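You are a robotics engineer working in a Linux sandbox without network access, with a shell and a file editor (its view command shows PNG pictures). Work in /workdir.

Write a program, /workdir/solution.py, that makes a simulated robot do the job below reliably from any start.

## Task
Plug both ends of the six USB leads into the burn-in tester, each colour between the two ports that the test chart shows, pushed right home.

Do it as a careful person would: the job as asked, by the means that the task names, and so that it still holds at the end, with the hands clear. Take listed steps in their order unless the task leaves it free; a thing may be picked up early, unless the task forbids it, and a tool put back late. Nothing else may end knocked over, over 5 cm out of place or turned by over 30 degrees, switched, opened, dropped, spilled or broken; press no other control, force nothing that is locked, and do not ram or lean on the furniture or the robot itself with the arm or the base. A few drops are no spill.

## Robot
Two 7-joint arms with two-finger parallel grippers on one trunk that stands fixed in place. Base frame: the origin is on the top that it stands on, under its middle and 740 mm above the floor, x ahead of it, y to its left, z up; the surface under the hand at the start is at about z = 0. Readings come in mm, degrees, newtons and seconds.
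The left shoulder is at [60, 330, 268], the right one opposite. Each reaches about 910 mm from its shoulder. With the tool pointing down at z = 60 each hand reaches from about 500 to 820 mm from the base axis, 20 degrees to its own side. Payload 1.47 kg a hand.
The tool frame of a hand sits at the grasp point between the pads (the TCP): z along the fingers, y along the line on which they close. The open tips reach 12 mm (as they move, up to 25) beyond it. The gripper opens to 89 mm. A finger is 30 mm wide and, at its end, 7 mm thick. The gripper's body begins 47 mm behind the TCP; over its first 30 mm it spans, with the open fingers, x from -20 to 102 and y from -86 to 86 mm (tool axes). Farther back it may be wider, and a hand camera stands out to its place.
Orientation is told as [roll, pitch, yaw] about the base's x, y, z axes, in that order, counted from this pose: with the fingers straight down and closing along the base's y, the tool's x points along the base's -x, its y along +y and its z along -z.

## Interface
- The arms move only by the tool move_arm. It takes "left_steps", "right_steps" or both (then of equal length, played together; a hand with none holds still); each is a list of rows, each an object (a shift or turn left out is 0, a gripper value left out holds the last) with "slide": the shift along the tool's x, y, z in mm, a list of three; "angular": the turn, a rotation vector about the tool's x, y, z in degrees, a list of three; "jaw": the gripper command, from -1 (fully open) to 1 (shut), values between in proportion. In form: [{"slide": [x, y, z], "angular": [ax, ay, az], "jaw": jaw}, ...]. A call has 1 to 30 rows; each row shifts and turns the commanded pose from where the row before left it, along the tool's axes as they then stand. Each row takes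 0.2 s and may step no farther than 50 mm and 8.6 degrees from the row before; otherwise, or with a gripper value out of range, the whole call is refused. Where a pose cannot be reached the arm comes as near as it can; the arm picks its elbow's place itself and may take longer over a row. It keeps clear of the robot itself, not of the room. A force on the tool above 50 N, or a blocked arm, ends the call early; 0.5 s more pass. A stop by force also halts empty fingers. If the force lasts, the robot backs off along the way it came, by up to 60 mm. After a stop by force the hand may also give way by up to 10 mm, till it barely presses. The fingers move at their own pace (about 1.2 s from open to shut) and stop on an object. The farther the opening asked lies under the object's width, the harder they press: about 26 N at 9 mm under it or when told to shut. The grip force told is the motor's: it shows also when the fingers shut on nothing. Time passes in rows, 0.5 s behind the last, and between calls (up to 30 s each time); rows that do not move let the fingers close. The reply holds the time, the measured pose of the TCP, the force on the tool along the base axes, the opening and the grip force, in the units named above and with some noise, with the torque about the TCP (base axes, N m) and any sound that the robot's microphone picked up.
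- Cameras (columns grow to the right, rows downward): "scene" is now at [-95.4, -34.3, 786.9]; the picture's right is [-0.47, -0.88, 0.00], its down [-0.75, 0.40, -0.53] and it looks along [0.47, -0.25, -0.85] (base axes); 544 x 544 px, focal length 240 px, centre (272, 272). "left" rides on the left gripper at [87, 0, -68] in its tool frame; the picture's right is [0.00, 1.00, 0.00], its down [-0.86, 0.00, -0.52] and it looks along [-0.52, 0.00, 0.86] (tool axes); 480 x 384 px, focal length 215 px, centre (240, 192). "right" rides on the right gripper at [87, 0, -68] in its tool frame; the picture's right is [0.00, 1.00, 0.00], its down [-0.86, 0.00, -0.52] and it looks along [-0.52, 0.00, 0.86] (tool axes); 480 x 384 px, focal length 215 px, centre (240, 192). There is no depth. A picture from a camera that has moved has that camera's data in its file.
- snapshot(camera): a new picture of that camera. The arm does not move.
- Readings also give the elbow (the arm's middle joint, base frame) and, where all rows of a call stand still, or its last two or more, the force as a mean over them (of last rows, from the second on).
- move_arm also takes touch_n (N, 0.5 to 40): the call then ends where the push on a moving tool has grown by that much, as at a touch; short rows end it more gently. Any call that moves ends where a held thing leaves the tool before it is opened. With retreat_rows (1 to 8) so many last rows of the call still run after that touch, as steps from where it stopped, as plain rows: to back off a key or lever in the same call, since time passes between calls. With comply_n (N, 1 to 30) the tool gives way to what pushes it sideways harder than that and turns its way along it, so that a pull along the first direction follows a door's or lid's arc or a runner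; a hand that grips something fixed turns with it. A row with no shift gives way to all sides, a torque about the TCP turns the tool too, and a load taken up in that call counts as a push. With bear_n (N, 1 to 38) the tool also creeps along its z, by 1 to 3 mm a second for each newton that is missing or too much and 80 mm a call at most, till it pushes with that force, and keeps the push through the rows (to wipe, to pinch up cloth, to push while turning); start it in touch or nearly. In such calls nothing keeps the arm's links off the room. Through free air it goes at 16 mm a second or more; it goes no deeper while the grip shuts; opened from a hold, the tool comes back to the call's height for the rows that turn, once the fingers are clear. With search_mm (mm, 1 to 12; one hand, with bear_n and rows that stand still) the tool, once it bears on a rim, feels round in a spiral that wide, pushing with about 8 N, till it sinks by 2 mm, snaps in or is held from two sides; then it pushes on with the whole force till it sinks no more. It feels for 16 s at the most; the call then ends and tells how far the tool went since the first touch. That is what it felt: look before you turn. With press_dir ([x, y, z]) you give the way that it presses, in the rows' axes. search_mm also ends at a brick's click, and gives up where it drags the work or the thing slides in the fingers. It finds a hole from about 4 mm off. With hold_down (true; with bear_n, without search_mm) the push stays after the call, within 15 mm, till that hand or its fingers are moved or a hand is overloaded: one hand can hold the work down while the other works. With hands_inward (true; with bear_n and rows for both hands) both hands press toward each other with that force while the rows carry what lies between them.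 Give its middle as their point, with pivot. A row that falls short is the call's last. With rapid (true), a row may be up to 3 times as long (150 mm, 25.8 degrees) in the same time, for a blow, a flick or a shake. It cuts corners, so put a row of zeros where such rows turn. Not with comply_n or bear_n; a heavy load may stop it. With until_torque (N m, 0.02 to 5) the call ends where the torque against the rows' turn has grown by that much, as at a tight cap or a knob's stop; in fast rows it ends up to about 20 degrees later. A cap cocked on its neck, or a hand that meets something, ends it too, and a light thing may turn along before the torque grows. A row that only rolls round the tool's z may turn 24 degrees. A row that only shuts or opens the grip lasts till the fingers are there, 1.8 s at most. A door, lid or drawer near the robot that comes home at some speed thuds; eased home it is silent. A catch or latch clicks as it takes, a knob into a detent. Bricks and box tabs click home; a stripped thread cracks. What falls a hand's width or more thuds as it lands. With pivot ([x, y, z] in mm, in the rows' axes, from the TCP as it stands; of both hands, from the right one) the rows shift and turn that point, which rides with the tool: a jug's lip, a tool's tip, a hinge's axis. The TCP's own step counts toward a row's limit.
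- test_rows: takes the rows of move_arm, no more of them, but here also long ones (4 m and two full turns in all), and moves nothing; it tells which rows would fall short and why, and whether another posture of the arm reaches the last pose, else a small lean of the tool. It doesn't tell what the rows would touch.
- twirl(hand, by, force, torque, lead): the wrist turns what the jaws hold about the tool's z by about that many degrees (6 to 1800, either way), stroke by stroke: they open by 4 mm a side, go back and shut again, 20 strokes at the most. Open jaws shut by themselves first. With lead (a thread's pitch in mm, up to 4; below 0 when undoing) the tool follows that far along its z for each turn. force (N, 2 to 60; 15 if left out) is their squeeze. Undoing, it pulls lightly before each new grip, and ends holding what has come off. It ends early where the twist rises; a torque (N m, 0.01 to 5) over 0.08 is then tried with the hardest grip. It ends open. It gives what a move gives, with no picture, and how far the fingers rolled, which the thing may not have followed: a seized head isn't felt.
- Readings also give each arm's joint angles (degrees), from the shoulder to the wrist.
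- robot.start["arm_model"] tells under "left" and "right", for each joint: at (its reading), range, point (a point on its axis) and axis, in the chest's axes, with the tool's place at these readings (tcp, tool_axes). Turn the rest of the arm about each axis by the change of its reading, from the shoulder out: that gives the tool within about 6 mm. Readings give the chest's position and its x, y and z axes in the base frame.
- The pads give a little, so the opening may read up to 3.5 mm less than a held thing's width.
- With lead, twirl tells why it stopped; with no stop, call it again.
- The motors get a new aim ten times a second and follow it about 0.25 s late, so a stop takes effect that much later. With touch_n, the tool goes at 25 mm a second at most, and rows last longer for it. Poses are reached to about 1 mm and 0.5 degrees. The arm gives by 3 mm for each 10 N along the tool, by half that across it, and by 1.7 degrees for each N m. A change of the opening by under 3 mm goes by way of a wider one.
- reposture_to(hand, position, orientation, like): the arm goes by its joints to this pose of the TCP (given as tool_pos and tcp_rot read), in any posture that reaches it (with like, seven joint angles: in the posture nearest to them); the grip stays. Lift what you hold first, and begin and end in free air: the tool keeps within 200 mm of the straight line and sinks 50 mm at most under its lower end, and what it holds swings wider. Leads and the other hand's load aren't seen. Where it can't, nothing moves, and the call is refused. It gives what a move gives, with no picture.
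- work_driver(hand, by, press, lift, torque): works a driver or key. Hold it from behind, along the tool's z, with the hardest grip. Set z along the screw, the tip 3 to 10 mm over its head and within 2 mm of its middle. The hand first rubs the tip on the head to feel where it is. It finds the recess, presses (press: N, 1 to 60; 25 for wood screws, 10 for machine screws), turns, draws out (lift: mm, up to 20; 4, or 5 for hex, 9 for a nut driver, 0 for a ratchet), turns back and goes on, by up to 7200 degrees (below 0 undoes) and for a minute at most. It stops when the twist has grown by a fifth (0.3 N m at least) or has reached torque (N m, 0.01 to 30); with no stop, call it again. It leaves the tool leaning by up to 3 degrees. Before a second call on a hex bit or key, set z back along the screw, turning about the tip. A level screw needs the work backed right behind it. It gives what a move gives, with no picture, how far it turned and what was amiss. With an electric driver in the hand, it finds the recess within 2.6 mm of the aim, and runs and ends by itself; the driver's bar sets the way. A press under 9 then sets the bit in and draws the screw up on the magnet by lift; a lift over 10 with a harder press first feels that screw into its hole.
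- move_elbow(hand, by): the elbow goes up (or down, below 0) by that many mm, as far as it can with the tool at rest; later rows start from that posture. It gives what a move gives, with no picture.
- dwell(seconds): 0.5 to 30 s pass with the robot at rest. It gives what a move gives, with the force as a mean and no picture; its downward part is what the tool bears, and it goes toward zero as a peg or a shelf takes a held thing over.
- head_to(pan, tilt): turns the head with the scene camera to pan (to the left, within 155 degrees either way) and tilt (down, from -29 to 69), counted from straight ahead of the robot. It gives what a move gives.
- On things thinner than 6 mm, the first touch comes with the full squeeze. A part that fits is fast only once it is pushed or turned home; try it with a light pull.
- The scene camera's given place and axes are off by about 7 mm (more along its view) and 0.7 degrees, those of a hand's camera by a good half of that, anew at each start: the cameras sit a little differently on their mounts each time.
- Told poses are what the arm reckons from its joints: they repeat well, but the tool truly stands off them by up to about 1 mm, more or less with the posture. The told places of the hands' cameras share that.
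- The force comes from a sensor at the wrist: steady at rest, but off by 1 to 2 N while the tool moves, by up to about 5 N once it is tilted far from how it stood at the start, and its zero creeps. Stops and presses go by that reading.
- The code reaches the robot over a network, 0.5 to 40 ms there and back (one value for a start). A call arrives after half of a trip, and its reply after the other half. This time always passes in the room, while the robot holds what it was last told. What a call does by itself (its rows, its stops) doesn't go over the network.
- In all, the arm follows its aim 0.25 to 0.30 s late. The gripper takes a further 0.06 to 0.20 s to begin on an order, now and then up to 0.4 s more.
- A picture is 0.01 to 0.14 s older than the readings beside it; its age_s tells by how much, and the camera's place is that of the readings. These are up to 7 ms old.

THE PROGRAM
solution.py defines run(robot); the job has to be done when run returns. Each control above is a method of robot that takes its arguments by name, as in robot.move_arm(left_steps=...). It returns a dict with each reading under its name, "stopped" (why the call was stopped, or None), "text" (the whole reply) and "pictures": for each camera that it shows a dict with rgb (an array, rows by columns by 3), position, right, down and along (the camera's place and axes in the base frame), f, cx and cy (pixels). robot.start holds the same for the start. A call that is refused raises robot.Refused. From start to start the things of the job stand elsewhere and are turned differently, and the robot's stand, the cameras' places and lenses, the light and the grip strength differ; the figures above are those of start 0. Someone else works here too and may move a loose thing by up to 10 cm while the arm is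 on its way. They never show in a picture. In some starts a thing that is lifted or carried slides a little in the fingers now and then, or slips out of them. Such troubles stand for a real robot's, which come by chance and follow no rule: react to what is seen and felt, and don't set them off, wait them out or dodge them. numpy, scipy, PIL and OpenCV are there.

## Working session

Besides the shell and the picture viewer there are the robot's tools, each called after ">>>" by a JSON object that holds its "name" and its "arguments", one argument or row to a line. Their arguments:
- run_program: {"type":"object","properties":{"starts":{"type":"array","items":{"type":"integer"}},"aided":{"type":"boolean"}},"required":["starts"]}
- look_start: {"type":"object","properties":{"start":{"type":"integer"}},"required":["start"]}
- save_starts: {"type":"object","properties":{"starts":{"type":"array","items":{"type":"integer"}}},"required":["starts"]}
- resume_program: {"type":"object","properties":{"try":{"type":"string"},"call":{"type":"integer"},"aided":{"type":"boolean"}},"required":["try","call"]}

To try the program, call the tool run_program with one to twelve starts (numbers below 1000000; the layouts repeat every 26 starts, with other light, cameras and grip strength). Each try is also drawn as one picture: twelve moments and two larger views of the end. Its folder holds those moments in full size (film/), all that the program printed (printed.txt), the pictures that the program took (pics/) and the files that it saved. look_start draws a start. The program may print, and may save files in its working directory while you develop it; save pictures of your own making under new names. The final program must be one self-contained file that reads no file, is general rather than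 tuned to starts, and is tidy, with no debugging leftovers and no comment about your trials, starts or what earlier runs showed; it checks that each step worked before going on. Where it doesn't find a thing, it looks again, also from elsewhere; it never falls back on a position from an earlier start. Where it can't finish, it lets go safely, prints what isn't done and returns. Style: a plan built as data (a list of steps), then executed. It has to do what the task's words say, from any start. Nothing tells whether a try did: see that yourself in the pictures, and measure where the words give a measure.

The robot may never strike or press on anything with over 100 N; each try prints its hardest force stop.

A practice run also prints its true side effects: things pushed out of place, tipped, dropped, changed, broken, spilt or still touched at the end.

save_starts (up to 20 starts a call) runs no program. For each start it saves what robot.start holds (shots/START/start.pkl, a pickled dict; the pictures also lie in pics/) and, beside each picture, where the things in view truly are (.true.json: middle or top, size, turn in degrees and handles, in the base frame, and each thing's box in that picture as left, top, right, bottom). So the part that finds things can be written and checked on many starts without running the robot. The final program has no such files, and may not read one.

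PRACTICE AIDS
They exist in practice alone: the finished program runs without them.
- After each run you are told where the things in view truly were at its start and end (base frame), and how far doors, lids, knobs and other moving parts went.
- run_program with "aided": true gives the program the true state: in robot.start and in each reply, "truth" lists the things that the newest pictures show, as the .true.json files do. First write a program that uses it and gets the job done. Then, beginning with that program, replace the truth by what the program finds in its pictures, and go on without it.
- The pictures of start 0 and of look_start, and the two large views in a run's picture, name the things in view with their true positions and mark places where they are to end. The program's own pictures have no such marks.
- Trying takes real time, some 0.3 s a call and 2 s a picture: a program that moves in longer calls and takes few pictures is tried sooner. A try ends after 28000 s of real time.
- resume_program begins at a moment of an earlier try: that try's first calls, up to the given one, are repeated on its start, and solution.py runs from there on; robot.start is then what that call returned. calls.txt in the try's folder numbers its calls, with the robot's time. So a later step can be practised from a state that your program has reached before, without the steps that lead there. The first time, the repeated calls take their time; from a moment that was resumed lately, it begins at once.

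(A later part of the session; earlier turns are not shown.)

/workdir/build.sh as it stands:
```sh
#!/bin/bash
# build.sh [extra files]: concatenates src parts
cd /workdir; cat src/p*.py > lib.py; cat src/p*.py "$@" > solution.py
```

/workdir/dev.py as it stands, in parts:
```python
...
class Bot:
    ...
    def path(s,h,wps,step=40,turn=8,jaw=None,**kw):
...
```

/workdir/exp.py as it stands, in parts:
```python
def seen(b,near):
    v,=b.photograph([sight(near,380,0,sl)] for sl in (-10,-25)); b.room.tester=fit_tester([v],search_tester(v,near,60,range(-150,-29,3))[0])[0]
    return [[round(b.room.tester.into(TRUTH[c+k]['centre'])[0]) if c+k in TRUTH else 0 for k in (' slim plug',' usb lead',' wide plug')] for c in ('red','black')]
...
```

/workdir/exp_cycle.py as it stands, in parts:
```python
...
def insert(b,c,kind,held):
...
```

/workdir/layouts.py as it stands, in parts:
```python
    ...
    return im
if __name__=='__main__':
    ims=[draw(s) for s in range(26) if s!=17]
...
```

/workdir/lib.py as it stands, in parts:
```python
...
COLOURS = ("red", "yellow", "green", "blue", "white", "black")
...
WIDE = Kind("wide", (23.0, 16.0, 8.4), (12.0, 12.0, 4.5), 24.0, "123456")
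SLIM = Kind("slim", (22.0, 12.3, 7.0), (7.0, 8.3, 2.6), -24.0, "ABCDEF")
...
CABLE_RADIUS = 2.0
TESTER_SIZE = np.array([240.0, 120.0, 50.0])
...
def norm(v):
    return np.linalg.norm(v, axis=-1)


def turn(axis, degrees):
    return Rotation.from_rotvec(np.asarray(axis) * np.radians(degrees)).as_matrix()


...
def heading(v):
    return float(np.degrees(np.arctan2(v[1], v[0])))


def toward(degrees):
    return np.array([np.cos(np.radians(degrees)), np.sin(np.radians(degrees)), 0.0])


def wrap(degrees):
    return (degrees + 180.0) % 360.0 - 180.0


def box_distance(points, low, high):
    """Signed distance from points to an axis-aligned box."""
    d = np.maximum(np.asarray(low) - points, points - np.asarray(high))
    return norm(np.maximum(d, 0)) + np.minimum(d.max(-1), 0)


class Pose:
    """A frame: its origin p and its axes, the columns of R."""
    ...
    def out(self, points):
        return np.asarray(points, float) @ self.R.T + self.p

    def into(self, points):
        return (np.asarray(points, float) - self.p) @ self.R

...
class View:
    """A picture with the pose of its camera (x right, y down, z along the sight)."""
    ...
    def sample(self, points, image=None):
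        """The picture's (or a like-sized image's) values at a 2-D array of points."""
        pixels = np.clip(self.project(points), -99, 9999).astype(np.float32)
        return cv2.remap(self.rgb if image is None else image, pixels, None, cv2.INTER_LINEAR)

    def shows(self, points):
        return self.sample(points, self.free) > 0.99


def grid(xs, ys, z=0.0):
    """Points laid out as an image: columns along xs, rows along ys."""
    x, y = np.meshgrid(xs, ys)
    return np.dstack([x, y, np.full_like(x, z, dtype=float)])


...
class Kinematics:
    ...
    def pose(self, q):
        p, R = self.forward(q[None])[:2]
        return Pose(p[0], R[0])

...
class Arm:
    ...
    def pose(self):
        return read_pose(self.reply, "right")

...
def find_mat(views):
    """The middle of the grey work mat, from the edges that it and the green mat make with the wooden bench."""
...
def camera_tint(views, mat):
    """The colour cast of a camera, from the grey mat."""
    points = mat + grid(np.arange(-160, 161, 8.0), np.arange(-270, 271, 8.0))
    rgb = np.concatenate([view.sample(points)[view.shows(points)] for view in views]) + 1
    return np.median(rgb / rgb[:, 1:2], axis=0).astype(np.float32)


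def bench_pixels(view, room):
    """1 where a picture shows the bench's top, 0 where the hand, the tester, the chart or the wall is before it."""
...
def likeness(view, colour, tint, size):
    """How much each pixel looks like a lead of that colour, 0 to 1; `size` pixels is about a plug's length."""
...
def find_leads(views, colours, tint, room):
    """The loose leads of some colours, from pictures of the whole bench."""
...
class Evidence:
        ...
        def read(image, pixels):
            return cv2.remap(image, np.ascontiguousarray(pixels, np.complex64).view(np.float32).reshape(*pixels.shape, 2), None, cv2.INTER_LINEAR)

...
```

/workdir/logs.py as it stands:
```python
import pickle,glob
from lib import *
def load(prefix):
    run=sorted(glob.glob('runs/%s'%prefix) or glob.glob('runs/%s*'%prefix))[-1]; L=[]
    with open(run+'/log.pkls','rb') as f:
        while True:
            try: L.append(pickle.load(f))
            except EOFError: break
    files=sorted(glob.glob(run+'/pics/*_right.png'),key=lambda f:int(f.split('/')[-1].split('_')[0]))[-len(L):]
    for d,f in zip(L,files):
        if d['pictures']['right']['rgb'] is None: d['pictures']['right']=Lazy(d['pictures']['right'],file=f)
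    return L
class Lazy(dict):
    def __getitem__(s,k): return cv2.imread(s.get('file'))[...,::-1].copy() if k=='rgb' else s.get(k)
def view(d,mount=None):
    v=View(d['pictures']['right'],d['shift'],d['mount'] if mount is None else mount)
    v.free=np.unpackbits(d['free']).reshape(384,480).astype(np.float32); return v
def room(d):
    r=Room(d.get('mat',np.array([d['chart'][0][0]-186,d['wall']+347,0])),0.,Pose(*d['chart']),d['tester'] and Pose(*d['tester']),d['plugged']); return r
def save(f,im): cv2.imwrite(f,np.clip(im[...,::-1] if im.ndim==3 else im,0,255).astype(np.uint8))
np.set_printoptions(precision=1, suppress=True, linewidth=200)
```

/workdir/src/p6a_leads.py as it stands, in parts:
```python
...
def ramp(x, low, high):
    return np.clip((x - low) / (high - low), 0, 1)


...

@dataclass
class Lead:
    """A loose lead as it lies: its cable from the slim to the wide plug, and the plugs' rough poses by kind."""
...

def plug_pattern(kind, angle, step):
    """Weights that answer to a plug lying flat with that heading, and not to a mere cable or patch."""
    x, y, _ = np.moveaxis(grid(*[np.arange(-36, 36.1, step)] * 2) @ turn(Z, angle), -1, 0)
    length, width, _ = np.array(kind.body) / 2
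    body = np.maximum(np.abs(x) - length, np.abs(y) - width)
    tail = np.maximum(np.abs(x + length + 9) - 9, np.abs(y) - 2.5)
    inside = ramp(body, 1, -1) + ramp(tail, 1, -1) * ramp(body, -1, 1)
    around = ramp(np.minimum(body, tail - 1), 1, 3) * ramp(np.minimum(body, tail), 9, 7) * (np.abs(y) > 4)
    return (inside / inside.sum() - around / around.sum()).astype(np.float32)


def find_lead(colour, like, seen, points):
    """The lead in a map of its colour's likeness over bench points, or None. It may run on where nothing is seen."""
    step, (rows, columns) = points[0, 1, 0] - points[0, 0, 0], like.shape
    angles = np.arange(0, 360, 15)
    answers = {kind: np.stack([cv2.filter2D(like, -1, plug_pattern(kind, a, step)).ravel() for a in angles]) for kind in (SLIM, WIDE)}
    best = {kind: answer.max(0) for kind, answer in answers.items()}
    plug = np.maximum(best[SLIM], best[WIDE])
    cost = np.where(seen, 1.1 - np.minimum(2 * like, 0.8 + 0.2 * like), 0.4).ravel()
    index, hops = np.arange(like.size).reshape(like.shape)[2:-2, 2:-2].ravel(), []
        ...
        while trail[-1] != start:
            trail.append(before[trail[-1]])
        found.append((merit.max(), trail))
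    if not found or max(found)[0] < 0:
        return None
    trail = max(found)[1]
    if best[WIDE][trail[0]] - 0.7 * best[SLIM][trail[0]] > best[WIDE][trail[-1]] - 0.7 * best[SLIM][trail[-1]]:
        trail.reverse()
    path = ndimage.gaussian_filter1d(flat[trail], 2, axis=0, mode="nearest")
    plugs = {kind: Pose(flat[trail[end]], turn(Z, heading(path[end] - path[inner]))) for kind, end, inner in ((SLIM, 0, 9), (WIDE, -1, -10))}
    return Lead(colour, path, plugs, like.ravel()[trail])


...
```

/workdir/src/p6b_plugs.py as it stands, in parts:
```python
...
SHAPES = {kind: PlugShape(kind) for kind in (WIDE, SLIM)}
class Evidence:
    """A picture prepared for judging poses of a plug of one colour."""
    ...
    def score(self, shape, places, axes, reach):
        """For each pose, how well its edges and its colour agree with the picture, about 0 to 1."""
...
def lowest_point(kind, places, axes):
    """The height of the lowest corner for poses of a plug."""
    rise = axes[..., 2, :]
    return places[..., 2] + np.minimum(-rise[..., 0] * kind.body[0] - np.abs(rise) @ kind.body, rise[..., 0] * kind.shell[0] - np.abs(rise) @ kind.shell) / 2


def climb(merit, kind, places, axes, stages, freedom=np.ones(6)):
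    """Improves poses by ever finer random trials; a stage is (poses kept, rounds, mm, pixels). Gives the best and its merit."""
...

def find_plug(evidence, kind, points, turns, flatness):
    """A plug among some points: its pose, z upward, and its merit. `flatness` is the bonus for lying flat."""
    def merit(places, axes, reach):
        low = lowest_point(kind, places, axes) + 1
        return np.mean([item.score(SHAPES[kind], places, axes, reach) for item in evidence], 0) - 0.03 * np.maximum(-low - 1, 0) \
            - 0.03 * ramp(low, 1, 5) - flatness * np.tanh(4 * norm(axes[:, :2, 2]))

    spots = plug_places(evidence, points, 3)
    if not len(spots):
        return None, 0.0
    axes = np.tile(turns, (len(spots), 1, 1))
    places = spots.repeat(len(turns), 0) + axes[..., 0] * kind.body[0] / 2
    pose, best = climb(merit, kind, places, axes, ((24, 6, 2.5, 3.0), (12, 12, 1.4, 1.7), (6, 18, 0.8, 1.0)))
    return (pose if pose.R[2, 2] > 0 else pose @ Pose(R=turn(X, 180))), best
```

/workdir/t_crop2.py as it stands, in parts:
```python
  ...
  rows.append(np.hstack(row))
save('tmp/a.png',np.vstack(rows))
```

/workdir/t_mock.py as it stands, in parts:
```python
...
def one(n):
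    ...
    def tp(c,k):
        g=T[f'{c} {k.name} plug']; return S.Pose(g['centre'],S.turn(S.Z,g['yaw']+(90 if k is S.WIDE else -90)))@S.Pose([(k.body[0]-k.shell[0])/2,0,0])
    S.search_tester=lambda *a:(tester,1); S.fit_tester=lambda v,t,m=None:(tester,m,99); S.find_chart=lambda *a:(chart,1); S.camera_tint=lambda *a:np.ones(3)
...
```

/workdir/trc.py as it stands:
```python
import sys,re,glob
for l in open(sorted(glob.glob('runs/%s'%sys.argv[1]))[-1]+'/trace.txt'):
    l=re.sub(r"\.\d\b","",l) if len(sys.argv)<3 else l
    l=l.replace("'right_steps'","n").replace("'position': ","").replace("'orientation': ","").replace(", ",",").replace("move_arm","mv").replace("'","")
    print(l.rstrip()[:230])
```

View /workdir/start0/pics/000_scene.png

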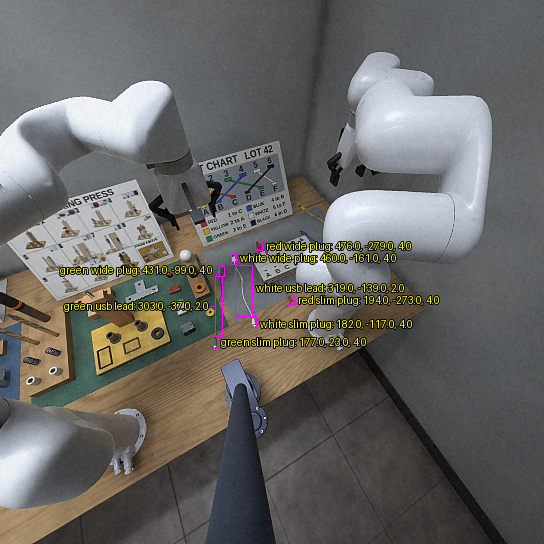

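```bash
cd /workdir; export OMP_NUM_THREADS=1 OPENBLAS_NUM_THREADS=1; cat > surveys.py <<'E'
from logs import *
RUN={**{n:'013_start%d'%n for n in (0,1,2,3,4,5,7,8,9,10,11)},**{n:'021_start%d'%n for n in (13,14,18,19,20)},**{n:'022_start%d'%n for n in (6,12,15,16,21,22,23,24,25)}}
def survey(n):
    A=load(RUN[n]); idx=[i for i,d in enumerate(A) if d['tag'].startswith('over')][:6]; L=[A[i] for i in idx]; V=[view(d) for d in L]
    T={}
    for d in (A if RUN[n].startswith('013') else A[:idx[-1]+1]):
        for t in d['truth'] or []: T.setdefault(t['name'],t)
    st=pickle.load(open('shots/%d/start.pkl'%n,'rb')); R=room(L[0]); R.mat=find_mat([View(p) for p in st['pictures'].values()])[0]
    for v in V: v.bench=bench_pixels(v,R)
    return V,R,T,camera_tint(V,R.mat)
E
cat > t_leads.py <<'E'
from surveys import *
import sys,time
from multiprocessing import Pool
COL={'red':(255,0,0),'yellow':(255,255,0),'green':(0,255,0),'blue':(0,128,255),'white':(255,255,255),'black':(255,0,255)}
def show(V,leads,mat,R):
    pts=grid(np.arange(mat[0]+300,mat[0]-340,-1.6),np.arange(mat[1]+380,mat[1]-380,-1.6),4).transpose(1,0,2)
    W=[(v.sample(pts,v.bench)>0.99)*(300/norm(pts-v.pose.p))**6 for v in V]
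    im=(sum(w[...,None]*v.sample(pts) for v,w in zip(V,W))/(sum(W)[...,None]+1e-3)).astype(np.uint8).copy()
    P=lambda p:np.int32(np.c_[(mat[1]+380-p[:,1])/1.6,(mat[0]+300-p[:,0])/1.6])
    for c,l in leads.items():
        for q in P(l.path[::5]): cv2.circle(im,q.tolist(),1,COL[c])
        for k,p in l.plugs.items(): cv2.circle(im,P(p.p[None])[0].tolist(),13 if k is WIDE else 8,COL[c])
    return im
def job(n):
    V,R,T,tint=survey(n); t=time.time(); leads=find_leads(V,COLOURS,tint,R); out=[]
    for c in COLOURS:
        for k in (WIDE,SLIM):
            g=T.get(f'{c} {k.name} plug')
            out.append('--' if c not in leads else '?' if not g else '%d/%d'%(norm(leads[c].plugs[k].p+toward(g['yaw']+(90 if k is WIDE else -90))*k.shell[0]/2-g['centre']),wrap(heading(leads[c].plugs[k].R[:,0])-g['yaw']-(90 if k is WIDE else -90))))
    im=show(V,leads,R.mat,R); cv2.putText(im,str(n),(3,20),0,.7,(0,255,255),2)
    pickle.dump(dict(truth=T,mat=R.mat,tester=(R.tester.p,R.tester.R),chart=(R.chart.p,R.chart.R),paths={c:l.path for c,l in leads.items()}),open('tmp/layout%d.pkl'%n,'wb'))
    return '%d %.1f '%(n,time.time()-t)+' '.join(out),im
if __name__=='__main__':
    ims=[]
    for o,im in Pool(2).imap(job,[int(a) for a in sys.argv[1:]] or sorted(RUN)): print(o); ims.append(im)
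    C=5 if len(ims)>8 else 2
    while len(ims)%C: ims.append(ims[0]*0)
    save('tmp/a.png',np.vstack([np.hstack([cv2.resize(i,(400,337) if C==5 else (713,600)) for i in ims[i:i+C]]) for i in range(0,len(ims),C)]))
E
./build.sh; time python t_leads.py
```

```text
0 3.1 1/0 1/0 1/-1 2/-1 1/0 0/0 0/0 1/-2 3/0 2/-3 1/-1 0/-3
1 3.2 1/0 1/-8 0/-2 2/1 2/0 1/0 1/-6 0/-1 1/-1 2/-1 271/-175 269/160
2 3.1 0/-1 2/-3 1/-1 2/-2 1/2 0/-1 1/-1 1/-1 1/0 1/-3 2/-6 2/2
3 3.2 1/-3 1/-4 1/-2 3/0 1/2 3/0 1/-3 1/1 2/-5 0/-2 4/-11 19/-2
4 3.0 1/1 0/1 2/-3 1/1 1/1 1/1 1/0 1/-1 2/-2 2/-3 5/-14 8/2
5 3.2 1/-2 0/-1 1/-4 1/0 1/-2 0/-2 2/-2 2/-2 1/-2 2/0 4/-10 1/-3
6 3.0 0/-1 2/3 1/0 0/-1 2/-5 2/-5 1/0 2/-5 1/0 3/-3 5/-17 20/0
7 3.2 1/-2 1/-2 2/-4 2/0 2/-1 1/-2 1/-2 0/-2 1/0 3/0 270/-174 269/163
8 2.9 1/1 1/0 1/-2 1/1 1/-1 0/-4 0/0 0/-1 0/2 2/-2 3/-11 2/-5
9 3.0 0/0 1/0 1/-2 2/-3 1/0 3/-2 1/0 1/-1 0/-3 0/1 1/-6 1/1
10 3.1 2/-2 1/-1 1/3 1/-1 2/-4 1/-6 1/0 1/0 1/0 1/-3 1/-6 3/2
11 3.1 1/-1 1/-1 0/0 0/-4 1/-1 1/-2 1/2 2/-3 4/-2 0/0 4/-13 ?
12 3.2 0/-1 0/-1 1/-1 2/1 0/0 1/-2 0/0 2/-5 1/-4 3/3 3/-4 ?
13 3.0 0/-1 2/-2 0/0 0/-1 0/0 0/-3 3/-4 0/0 1/0 1/-3 2/-8 2/0
14 2.9 1/-1 1/-3 0/0 0/0 1/1 1/0 1/-4 0/1 1/-1 1/-2 269/-179 270/165
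15 2.8 1/0 1/0 2/-1 15/0 0/0 1/-2 0/-2 1/-1 0/-2 3/0 4/-11 0/0
16 3.1 0/-6 1/-6 1/-2 1/0 0/0 1/-3 1/-3 0/2 1/-1 3/-5 0/0 0/3
18 3.1 1/-6 2/-1 2/-2 2/-1 2/0 1/0 3/-3 1/-1 1/-2 3/-2 6/-13 5/-1
19 3.2 1/0 0/0 0/2 0/-3 2/0 2/0 1/-5 1/-5 1/0 3/0 0/-2 0/-1
20 3.1 1/-2 0/-1 1/0 3/-1 2/-5 0/-4 2/0 2/0 1/-2 1/-2 0/0 2/-2
21 3.2 1/-3 0/0 0/-1 0/0 0/0 2/-4 1/-4 2/0 1/-2 3/4 11/-9 1/-7
22 3.1 3/-6 0/-1 2/-2 0/-2 4/0 0/-6 0/0 1/-2 1/-1 5/-1 271/178 268/163
23 3.2 2/-1 0/-1 1/0 0/0 2/1 0/-2 1/-3 1/-3 2/1 1/1 272/175 ?
24 3.2 1/1 1/0 1/-1 0/0 1/-2 0/-4 1/-1 1/0 0/-1 1/-1 2/0 ?
25 3.2 1/-4 1/-5 1/1 3/0 2/0 1/-4 1/-2 4/-2 4/0 1/1 58/42 6/-2
real	0m45.562s
user	1m22.639s
sys	0m3.727s
```

View /workdir/tmp/a.png

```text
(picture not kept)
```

```bash
cd /workdir; export OMP_NUM_THREADS=1 OPENBLAS_NUM_THREADS=1
cat > tmp/l.py <<'E'
import sys; sys.path.insert(0,'.')
from surveys import *
rows=[]
for n in (1,14,22,25,3,6):
    V,R,T,tint=survey(n); c=np.array(T['black wide plug']['centre'])
    pts=grid(np.arange(c[0]+40,c[0]-330,-1.),np.arange(c[1]+75,c[1]-85,-1.),4).transpose(1,0,2)
    W=[(v.sample(pts,v.bench)>0.99)*(300/norm(pts-v.pose.p))**6 for v in V]
    im=sum(w[...,None]*v.sample(pts) for v,w in zip(V,W))/(sum(W)[...,None]+1e-3)
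    lk=sum(w*v.sample(pts,likeness(v,'black',tint,22)) for v,w in zip(V,W))/(sum(W)+1e-3)
    rows.append(np.vstack([im*1.4,np.dstack([lk*255]*3)]))
save('tmp/a.png',np.hstack(rows))
E
python tmp/l.py
```

```text
(no output)
```

View /workdir/tmp/a.png

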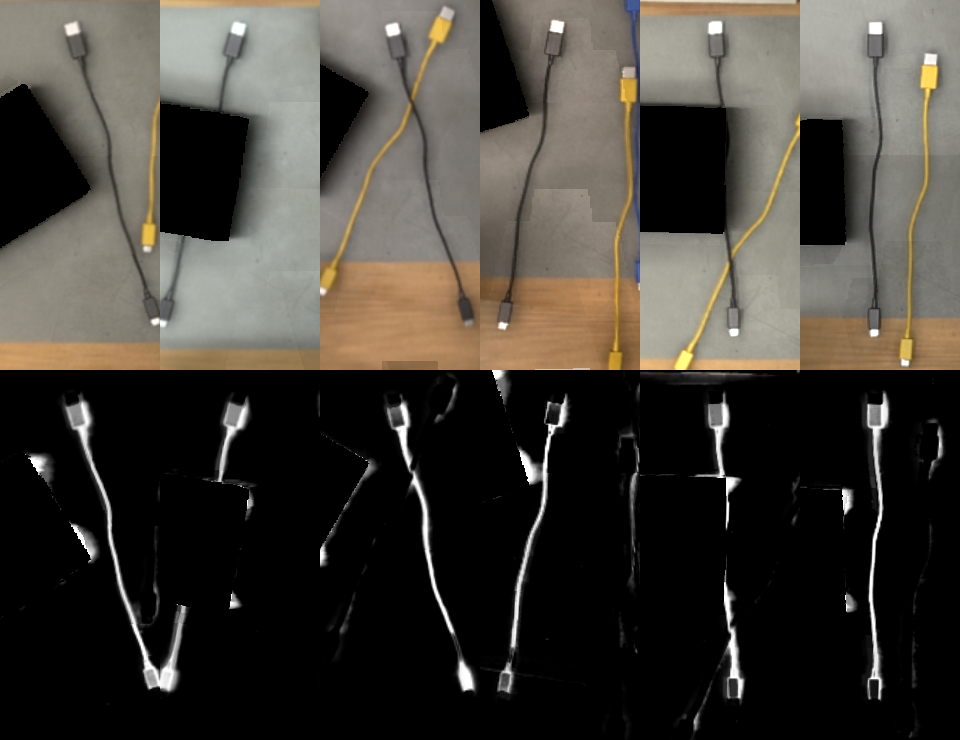

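```bash
cd /workdir; export OMP_NUM_THREADS=1 OPENBLAS_NUM_THREADS=1; python - <<'E'
import re
s=open('src/p6a_leads.py').read()
a=s.index('@dataclass\nclass Lead'); b=s.index('def plug_pattern')
s=s[:a]+'''LEAD_POINTS = 69    # about 4 mm apart
END = {SLIM: 0, WIDE: LEAD_POINTS - 1}


@dataclass
class Lead:
    """A loose lead as it lies."""
    path: np.ndarray     # from the middle of the slim plug's body to that of the wide one's
    shown: np.ndarray    # how well its colour shows along the path

    def plug(self, kind):
        """A plug's rough pose."""
        path = self.path if kind is SLIM else self.path[::-1]
        return Pose(path[0], turn(Z, heading(path[0] - path[6]))) @ Pose(kind.body[0] / 2 * X)

    def discs(self):
        """Rows of centre and radius of discs that cover it."""
        rows = [np.c_[self.path, np.full(LEAD_POINTS, CABLE_RADIUS)]]
        for kind in (SLIM, WIDE):
            radius = kind.body[1] / 2
            rows += [[np.r_[self.plug(kind).out(x * X), radius]] for x in np.linspace(4 - kind.body[0], kind.shell[0] - 5, 5)]
        return np.concatenate(rows)

    def gap_to(self, tester):
        """How far it stays from the tester's outline; below 0 it lies under it."""
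        return box_distance(tester.into(self.path)[:, :2], -TESTER_SIZE[:2] / 2, TESTER_SIZE[:2] / 2).min()

    def lies_under(self, other):
        near = cdist(self.path, other.path) < 5
        return bool(near.any() and self.shown[near.any(1)].min() / np.median(self.shown + 0.05)
                    < other.shown[near.any(0)].min() / np.median(other.shown + 0.05))

    def dragged(self, index, shift):
        """How it comes to lie when one of its points is drawn along: stiff near the fingers, trailing beyond."""
        path, stiff = self.path + shift, 11
        for tail in (np.arange(index - stiff, -1, -1), np.arange(index + stiff, LEAD_POINTS)):
            if len(tail) > 3:
                knee = path[tail[0]]
                link = path[tail[-1]] - knee
                before = wrap(heading(link) - heading(-shift))
                after = 2 * np.degrees(np.arctan(np.tan(np.radians(before) / 2) * np.exp(-norm(shift) / (norm(link) + 30))))
                path[tail] = knee + (path[tail] - knee) @ turn(Z, np.clip(after - before, -50, 50)).T
        return Lead(path, self.shown)


'''+s[b:]
a=s.index('    path = ndimage.gaussian_filter1d'); 
s=s[:a]+'''    path = np.pad(flat[trail], ((8, 8), (0, 0)), "reflect", reflect_type="odd")
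    path = ndimage.gaussian_filter1d(path, 2, axis=0)[8:-8]
    along = np.r_[0, np.cumsum(norm(np.diff(path, axis=0)))]
    even = [np.interp(np.linspace(0, along[-1], LEAD_POINTS), along, values) for values in (*path.T, like.ravel()[trail])]
    return Lead(np.column_stack(even[:3]), even[3])


def without_shadows(dark, beside):
    """A map of dark things with the glossy tops of plugs filled in, and without the shade beside the tester."""
    dark = dark - beside * cv2.dilate(cv2.morphologyEx(dark, cv2.MORPH_OPEN, np.ones((5, 5))), np.ones((3, 3)))
    dark = np.maximum(dark, 0)
    return np.where(beside, dark, cv2.morphologyEx(dark, cv2.MORPH_CLOSE, cv2.getStructuringElement(cv2.MORPH_ELLIPSE, (11, 11))))


def find_leads(views, colours, tint, room):
    """The loose leads of some colours, from pictures of the whole bench."""
    points = grid(np.arange(-30, room.mat[0] + 340, 2.0), np.arange(room.wall_y, room.mat[1] + 397, 2.0), 4.0)
    weights = [(view.sample(points, view.bench) > 0.99) * (300 / norm(points - view.pose.p)) ** 6 for view in views]
    beside = box_distance(room.tester.into(points)[..., :2], -TESTER_SIZE[:2] / 2, TESTER_SIZE[:2] / 2) < 18
    total, leads = sum(weights), {}
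    for colour in colours:
        like = sum(weight * view.sample(points, likeness(view, colour, tint, 22)) for view, weight in zip(views, weights))
        like = (like / (total + 1e-3)).astype(np.float32)
        lead = find_lead(without_shadows(like, beside) if colour == "black" else like, total > 0.01, points)
        if lead is not None:
            leads[colour] = lead
    return leads


'''
s=s.replace('def find_lead(colour, like,','def find_lead(like,')
open('src/p6a_leads.py','w').write(s)
t=open('t_leads.py').read()
t=t.replace("for k,p in l.plugs.items(): cv2.circle(im,P(p.p[None])","for k in END: cv2.circle(im,P(l.path[END[k]][None])").replace("leads[c].plugs[k].p+","leads[c].path[END[k]]+").replace("leads[c].plugs[k].R","leads[c].plug(k).R").replace("{c:l.path for","{c:(l.path,l.shown) for")
t=t.replace("    im=show(","    out=['%s%s:%s'%(COLOURS[i//2],'WS'[i%2],o) for i,o in enumerate(out) if o=='--' or o!='?' and (int(o.split('/')[0])>3 or abs(int(o.split('/')[1]))>7)]+['|']+['%s<%s'%(a,b) for a in leads for b in leads if a!=b and leads[a].lies_under(leads[b])]+['|']+['%s %d'%(c,l.gap_to(R.tester)) for c,l in leads.items() if l.gap_to(R.tester)<10]\n    im=show(")
open('t_leads.py','w').write(t)
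E
./build.sh; python t_leads.py
```

```text
0 2.9 | | red -59 black -58
1 2.9 | |
2 2.9 | red<white yellow<black |
3 3.0 blackW:4/-7 blackS:4/2 | red<white yellow<black | red -3 black 0
4 2.8 | blue<yellow | red -58 black 0
5 3.0 | yellow<black | red -37
6 3.0 | | red 3
7 3.1 blackW:270/-174 blackS:269/166 | red<white black<yellow |
8 3.0 | blue<yellow | black -51
9 3.0 | blue<yellow | red -59 black 1
10 3.1 | red<white |
11 3.0 whiteW:4/-1 | red<white |
12 2.9 | yellow<black blue<yellow blue<black | red 4
13 2.8 | black<yellow | red -59
14 2.8 | | red -42 black -33
15 2.7 yellowS:15/0 blackW:3/-8 | | red -59 white -19 black 4
16 2.8 | | black -28
18 2.7 blackW:488/23 blackS:407/14 | |
19 2.9 | white<green | red -41 black -59
20 2.9 | green<white black<yellow | red -58
21 2.9 | green<red green<white white<red |
22 2.8 greenW:4/0 whiteS:5/-2 blackW:271/178 blackS:266/166 | yellow<black |
23 3.0 blackW:4/-7 | black<yellow |
24 3.0 | yellow<black |
25 3.0 blueS:4/-1 whiteW:4/-2 blackS:4/-4 | green<white |
```

```bash
cd /workdir; export OMP_NUM_THREADS=1 OPENBLAS_NUM_THREADS=1; python - <<'E'
s=open('src/p6a_leads.py').read()
a=s.index('def find_lead(like')
s=s[:a]+'''def lead_trails(like, filled, seen, points):
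    """Ways from a plug along a cable to a plug in a map of a colour's likeness, with their merits, the best first.

    A way may run on where nothing is seen. `filled` is the map that plugs are looked for in.
    """
    step, (rows, columns) = points[0, 1, 0] - points[0, 0, 0], like.shape
    plug = np.max([cv2.filter2D(filled, -1, plug_pattern(kind, angle, step)) for kind in END for angle in range(0, 360, 15)], 0).ravel()
    cost = np.where(seen, 1.1 - np.minimum(2 * like, 0.8 + 0.2 * like), 0.4).ravel()
    index, hops = np.arange(like.size).reshape(like.shape)[2:-2, 2:-2].ravel(), []
    for down, right in ((0, 1), (1, 0), (1, 1), (1, -1), (1, 2), (1, -2), (2, 1), (2, -1)):
        other = index + down * columns + right
        hops.append((np.hypot(down, right) * step * (cost[index] + cost[other]) / 2, index, other))
    weights, first, second = map(np.concatenate, zip(*hops))
    graph, flat = sparse.csr_matrix((weights, (first, second)), (like.size, like.size)), points.reshape(-1, 3)
    peaks = np.flatnonzero((plug == ndimage.maximum_filter(plug.reshape(rows, columns), 15).ravel()) & (plug > 0.25))
    found = []
    for start in peaks[np.argsort(-plug[peaks])][:6]:
        spent, before = dijkstra(graph, False, start, True, limit=160)
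        before = np.where(before < 0, np.arange(like.size), before)
        length, back = norm(flat - flat[before]), before
        for _ in range(9):
            length, back = length + length[back], back[back]
        merit = plug[start] + np.where(seen.ravel(), plug, 0.1) - spent / 130 - np.maximum(np.abs(length - 272) - 12, 0) / 60
        trail = [int(np.argmax(merit))]
        while trail[-1] != start:
            trail.append(before[trail[-1]])
        found.append((merit.max(), flat[trail]))
    return sorted(found, key=lambda pair: -pair[0])


def evened(path):
    """A way of grid points made smooth, with evenly spaced points."""
    path = ndimage.gaussian_filter1d(np.pad(path, ((8, 8), (0, 0)), "reflect", reflect_type="odd"), 2, axis=0)[8:-8]
    along = np.r_[0, np.cumsum(norm(np.diff(path, axis=0)))]
    return np.column_stack([np.interp(np.linspace(0, along[-1], LEAD_POINTS), along, values) for values in path.T])


def fit_ends(evidence, path):
    """Fits the slim plug to a way's start and the wide one to its end. Gives the way between them and their merit."""
    rough, merits = Lead(evened(path), None), 0.0
    for kind in END:
        start = rough.plug(kind)
        places = start.out(grid(np.arange(-10, 17, 2.0), (-2, 0, 2)).reshape(-1, 3))
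        pose, merit = climb(plug_merit(evidence, kind, 0.1), kind, places, np.tile(start.R, (len(places), 1, 1)), ((3, 8, 1.4, 1.7), (2, 8, 0.8, 1.0)))
        middle, rear = pose.out(np.outer((-0.5, -1), kind.body[0] * X)) * (1, 1, 0) + path[0] * Z
        if merit > 0.35:
            path = np.r_[np.linspace(middle, rear, 6), path[np.argmin(norm(path[:30] - rear)) + 2:]]
        path, merits = path[::-1], merits + max(merit, 0.2)
    return evened(path), merits


def find_leads(views, colours, tint, room):
    """The loose leads of some colours, from pictures of the whole bench."""
    points = grid(np.arange(-30, room.mat[0] + 340, 2.0), np.arange(room.wall_y, room.mat[1] + 397, 2.0), 4.0)
    weights = [(view.sample(points, view.bench) > 0.99) * (300 / norm(points - view.pose.p)) ** 6 for view in views]
    shaded = box_distance(room.tester.into(points)[..., :2], -TESTER_SIZE[:2] / 2, TESTER_SIZE[:2] / 2) < 18
    total, leads = sum(weights), {}
    for colour in colours:
        evidence = [Evidence(view, likeness(view, colour, tint, 22)) for view in views]
        like = filled = np.float32(sum(weight * item.view.sample(points, item.like) for item, weight in zip(evidence, weights)) / (total + 1e-3))
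        if colour == "black":    # the glossy top of a black plug looks grey
            filled = np.where(shaded, 0.6 * like, cv2.morphologyEx(like, cv2.MORPH_CLOSE, cv2.getStructuringElement(cv2.MORPH_ELLIPSE, (11, 11))))
        trails, found = lead_trails(like, filled, total > 0.01, points), []
        for i, (merit, trail) in enumerate(trails):
            if merit > max(0, trails[0][0] - 0.5) and all(cdist(trail[[0, -1]], other[[0, -1]]).min(1).max() > 8 for _, other in trails[:i]):
                found += [(merit + 2 * fit, path) for path, fit in (fit_ends(evidence, trail), fit_ends(evidence, trail[::-1]))]
        if found:
            path = max(found, key=lambda pair: pair[0])[1]
            leads[colour] = Lead(path, ndimage.map_coordinates(like, (path - points[0, 0]).T[1::-1] / 2, order=1))
            DEBUG[colour] = sorted([round(f[0], 2) for f in found])[::-1][:2]
    return leads


DEBUG = {}
'''
open('src/p6a_leads.py','w').write(s)
s=open('src/p6b_plugs.py').read()
a=s.index('def find_plug(')
s=s[:a]+'''def plug_merit(evidence, kind, flatness):
    """A function that judges poses of a plug by those pictures that show it. `flatness` is the bonus for lying flat."""
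    def merit(places, axes, reach):
        low, probes = lowest_point(kind, places, axes) + 1, places[None, ::1 + len(places) // 50]
        showing = [item for item in evidence if item.view.shows(probes).any()] or evidence
        shares = [norm(item.view.pose.p - places[0]) ** -2 for item in showing]
        return np.average([item.score(SHAPES[kind], places, axes, reach) for item in showing], 0, shares) \\
            - 0.03 * np.maximum(-low - 1, 0) - 0.03 * ramp(low, 1, 5) - flatness * np.tanh(4 * norm(axes[:, :2, 2]))
    return merit


def find_plug(evidence, kind, spots, turns, flatness):
    """A plug with the middle of its body near one of some spots: its pose, z upward, and its merit."""
    if not len(spots):
        return None, 0.0
    axes = np.tile(turns, (len(spots), 1, 1))
    places = spots.repeat(len(turns), 0) + axes[..., 0] * kind.body[0] / 2
    pose, best = climb(plug_merit(evidence, kind, flatness), kind, places, axes, ((24, 6, 2.5, 3.0), (12, 12, 1.4, 1.7), (6, 18, 0.8, 1.0)))
    return (pose if pose.R[2, 2] > 0 else pose @ Pose(R=turn(X, 180))), best


'''
open('src/p6b_plugs.py','w').write(s)
t=open('t_leads.py').read()
t=t.replace("    im=show(","    out+=['%s %.2f+%.2f'%(c[:3],d[0],d[0]-d[1]) for c,d in DEBUG.items() if d[0]-d[1]<.3 or d[0]<2.6]\n    im=show(")
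open('t_leads.py','w').write(t)
E
./build.sh; python t_leads.py
```

```text
0 6.0 | | red -59 black -59 whi 3.76+0.13
1 5.0 | |
2 5.1 | red<white yellow<black | whi 3.79+0.09
3 5.1 | red<white yellow<black | red -3 black 0
4 5.2 | blue<yellow | red -58 black 0
5 5.0 | black<yellow | red -37 whi 4.05+0.13
6 5.4 | | red 3 whi 4.14+0.07
7 4.8 | red<white black<yellow |
8 5.4 | blue<yellow | black -58
9 4.8 | blue<yellow | red -58 black 1
10 5.1 | red<white |
11 5.2 | red<white |
12 5.2 | blue<yellow black<yellow black<blue | red 4
13 5.1 | black<yellow | red -52 whi 3.87+0.09
14 6.4 | | red -42 black -49
15 5.3 yellowS:15/0 | | red -59 white -19 black 4 yel 1.99+0.22
16 5.6 | | black -28
18 5.9 | | black -57 whi 3.72+0.11
19 5.7 | white<green | red -42 black -59 whi 3.84+0.08
20 6.0 | green<white black<yellow | red -59
21 5.8 | green<red green<white white<red |
22 5.0 | black<yellow | whi 3.86+0.10
23 5.8 | black<yellow |
24 4.8 | yellow<black |
25 4.9 redS:5/-3 | green<white | bla 2.37+0.34
```

```bash
cd /workdir; cat runs/027_start4/carry.txt; echo; cat runs/027_start9/carry.txt; python trc.py 027_start9 | grep -A3 -B2 "hands_inward" | cut -c1-260 | head -12; grep hands_inward runs/027_start9/trace.txt | head -2 | cut -c150-700
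```

```text
grip [-2.  4.] [-33.  10.  29.  -2.] 266.8 [0.0, 55.0]
up [-2.  9.] [-30.  -0.  35.  -7.] 267.0 [0.0, 60.0]
up [-2. 13.] [-30. -10.  31.  -8.] 267.4 [-1.0, 64.0]
up [-2. 16.] [ 0. -0. -2.  0.] 267.8 [1.0, 51.0]

grip [-1. -0.] [-27.   8.  39.   5.] 264.7 None
up [-0.  1.] [-31. -10.  35.  -6.] 265.0 None
up [5. 6.] [-34. -15.  34.  -9.] 264.8 None
up [15. 11.] [-35. -15.  35.  -9.] 265.0 None
up [18. 16.] [-34. -15.  34.  -9.] 265.0 None
go [12. 16.] [-35. -15.  34.  -9.] 265.2 None
go [ 8. 13.] [-0. -0. 10. -4.] 268.5 None
86 120 carry x mv {left_steps: 12} -> [284,-308,52] [-0,-15,177] q [-52,-28,62,163,34,53,-20] F [0,-0,-0] w 0 L [291,-2,31] [-0,-1,1] 0 [58,9,-13,151,112,35,-62]
87 122 carry x mv {left_steps: 4,n: 4} -> [284,-296,52] [-0,-15,177] q [-50,-29,63,162,35,54,-18] F [0,-0,-0] w 0 L [291,-15,32] [-0,-1,1] 0 [59,10,-12,149,113,34,-61]
88 125 carry x mv {left_steps: 13,n: 13,bear_n: 34,hands_inward: 1} -> [283,-292,51] [0,-15,176] q [-49,-29,63,162,35,54,-16] F [-0.39,-39.51,4.68] w 0 L [291,-18,31] [-1,26,9] 0 [59,10,-11,149,113,34,-60]
90 127 carry x mv {left_steps: 6,n: 6,bear_n: 34,hands_inward: 1} -> [280,-287,53] [0,-15,176] q [-48,-30,63,162,36,55,-15] F [-0,-35,-6] w 0 L [291,-13,31] [1,30,-8] 0 [60,10,-11,149,112,32,-58]
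92 128 carry x mv {left_steps: 6,n: 6,bear_n: 34,hands_inward: 1} -> [280,-285,57] [0,-15,176] q [-47,-31,62,162,36,56,-15] F [-0,-34,-9] w 0 L [289,-12,37] [0,33,-13] 0 [60,8,-11,150,110,30,-56]
94 130 carry x mv {left_steps: 6,n: 6,bear_n: 34,hands_inward: 1} -> [280,-285,63] [0,-15,176] q [-46,-32,61,162,36,58,-15] F [-0,-35,-9] w 0 L [289,-11,47] [0,33,-13] 0 [60,6,-10,150,108,30,-53]
96 132 carry x mv {left_steps: 6,n: 6,bear_n: 34,hands_inward: 1} -> [280,-285,67] [0,-15,176] q [-46,-33,60,162,35,59,-15] F [-0,-34,-9] w 0 L [289,-11,50] [0,33,-13] 0 [60,5,-10,150,107,30,-52]
98 134 carry x mv {left_steps: 9,n: 9,bear_n: 34,hands_inward: 1} -> [283,-329,68] [0,-15,176] q [-51,-31,56,162,30,56,-20] F [-0,-34,-9] w 0 L [289,-56,44] [1,33,-13] 0 [62,11,-7,144,110,27,-50]
100 137 carry x mv {left_steps: 9,n: 9,bear_n: 34,hands_inward: 1} -> [280,-369,64] [1,-15,177] q [-56,-28,54,163,24,53,-24] F [-1,-10,-4] w 0 L [281,-93,40] [-0,-1,1] 0 [64,16,-4,138,110,23,-46]  stopped in row 9 (left hand): the
-49, -29, 63, 162, 35, 54, -16] F [-0.39, -39.51, 4.68] w 0.0 L [291.7, -18.2, 31.5] [-1.3, 26.1, 9.3] 0.0 [59, 10, -11, 149, 113, 34, -60]   
8, -30, 63, 162, 36, 55, -15] F [-0.3, -35.6, -6.5] w 0.0 L [291.0, -13.4, 31.9] [1.9, 30.1, -8.6] 0.0 [60, 10, -11, 149, 112, 32, -58]   
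```

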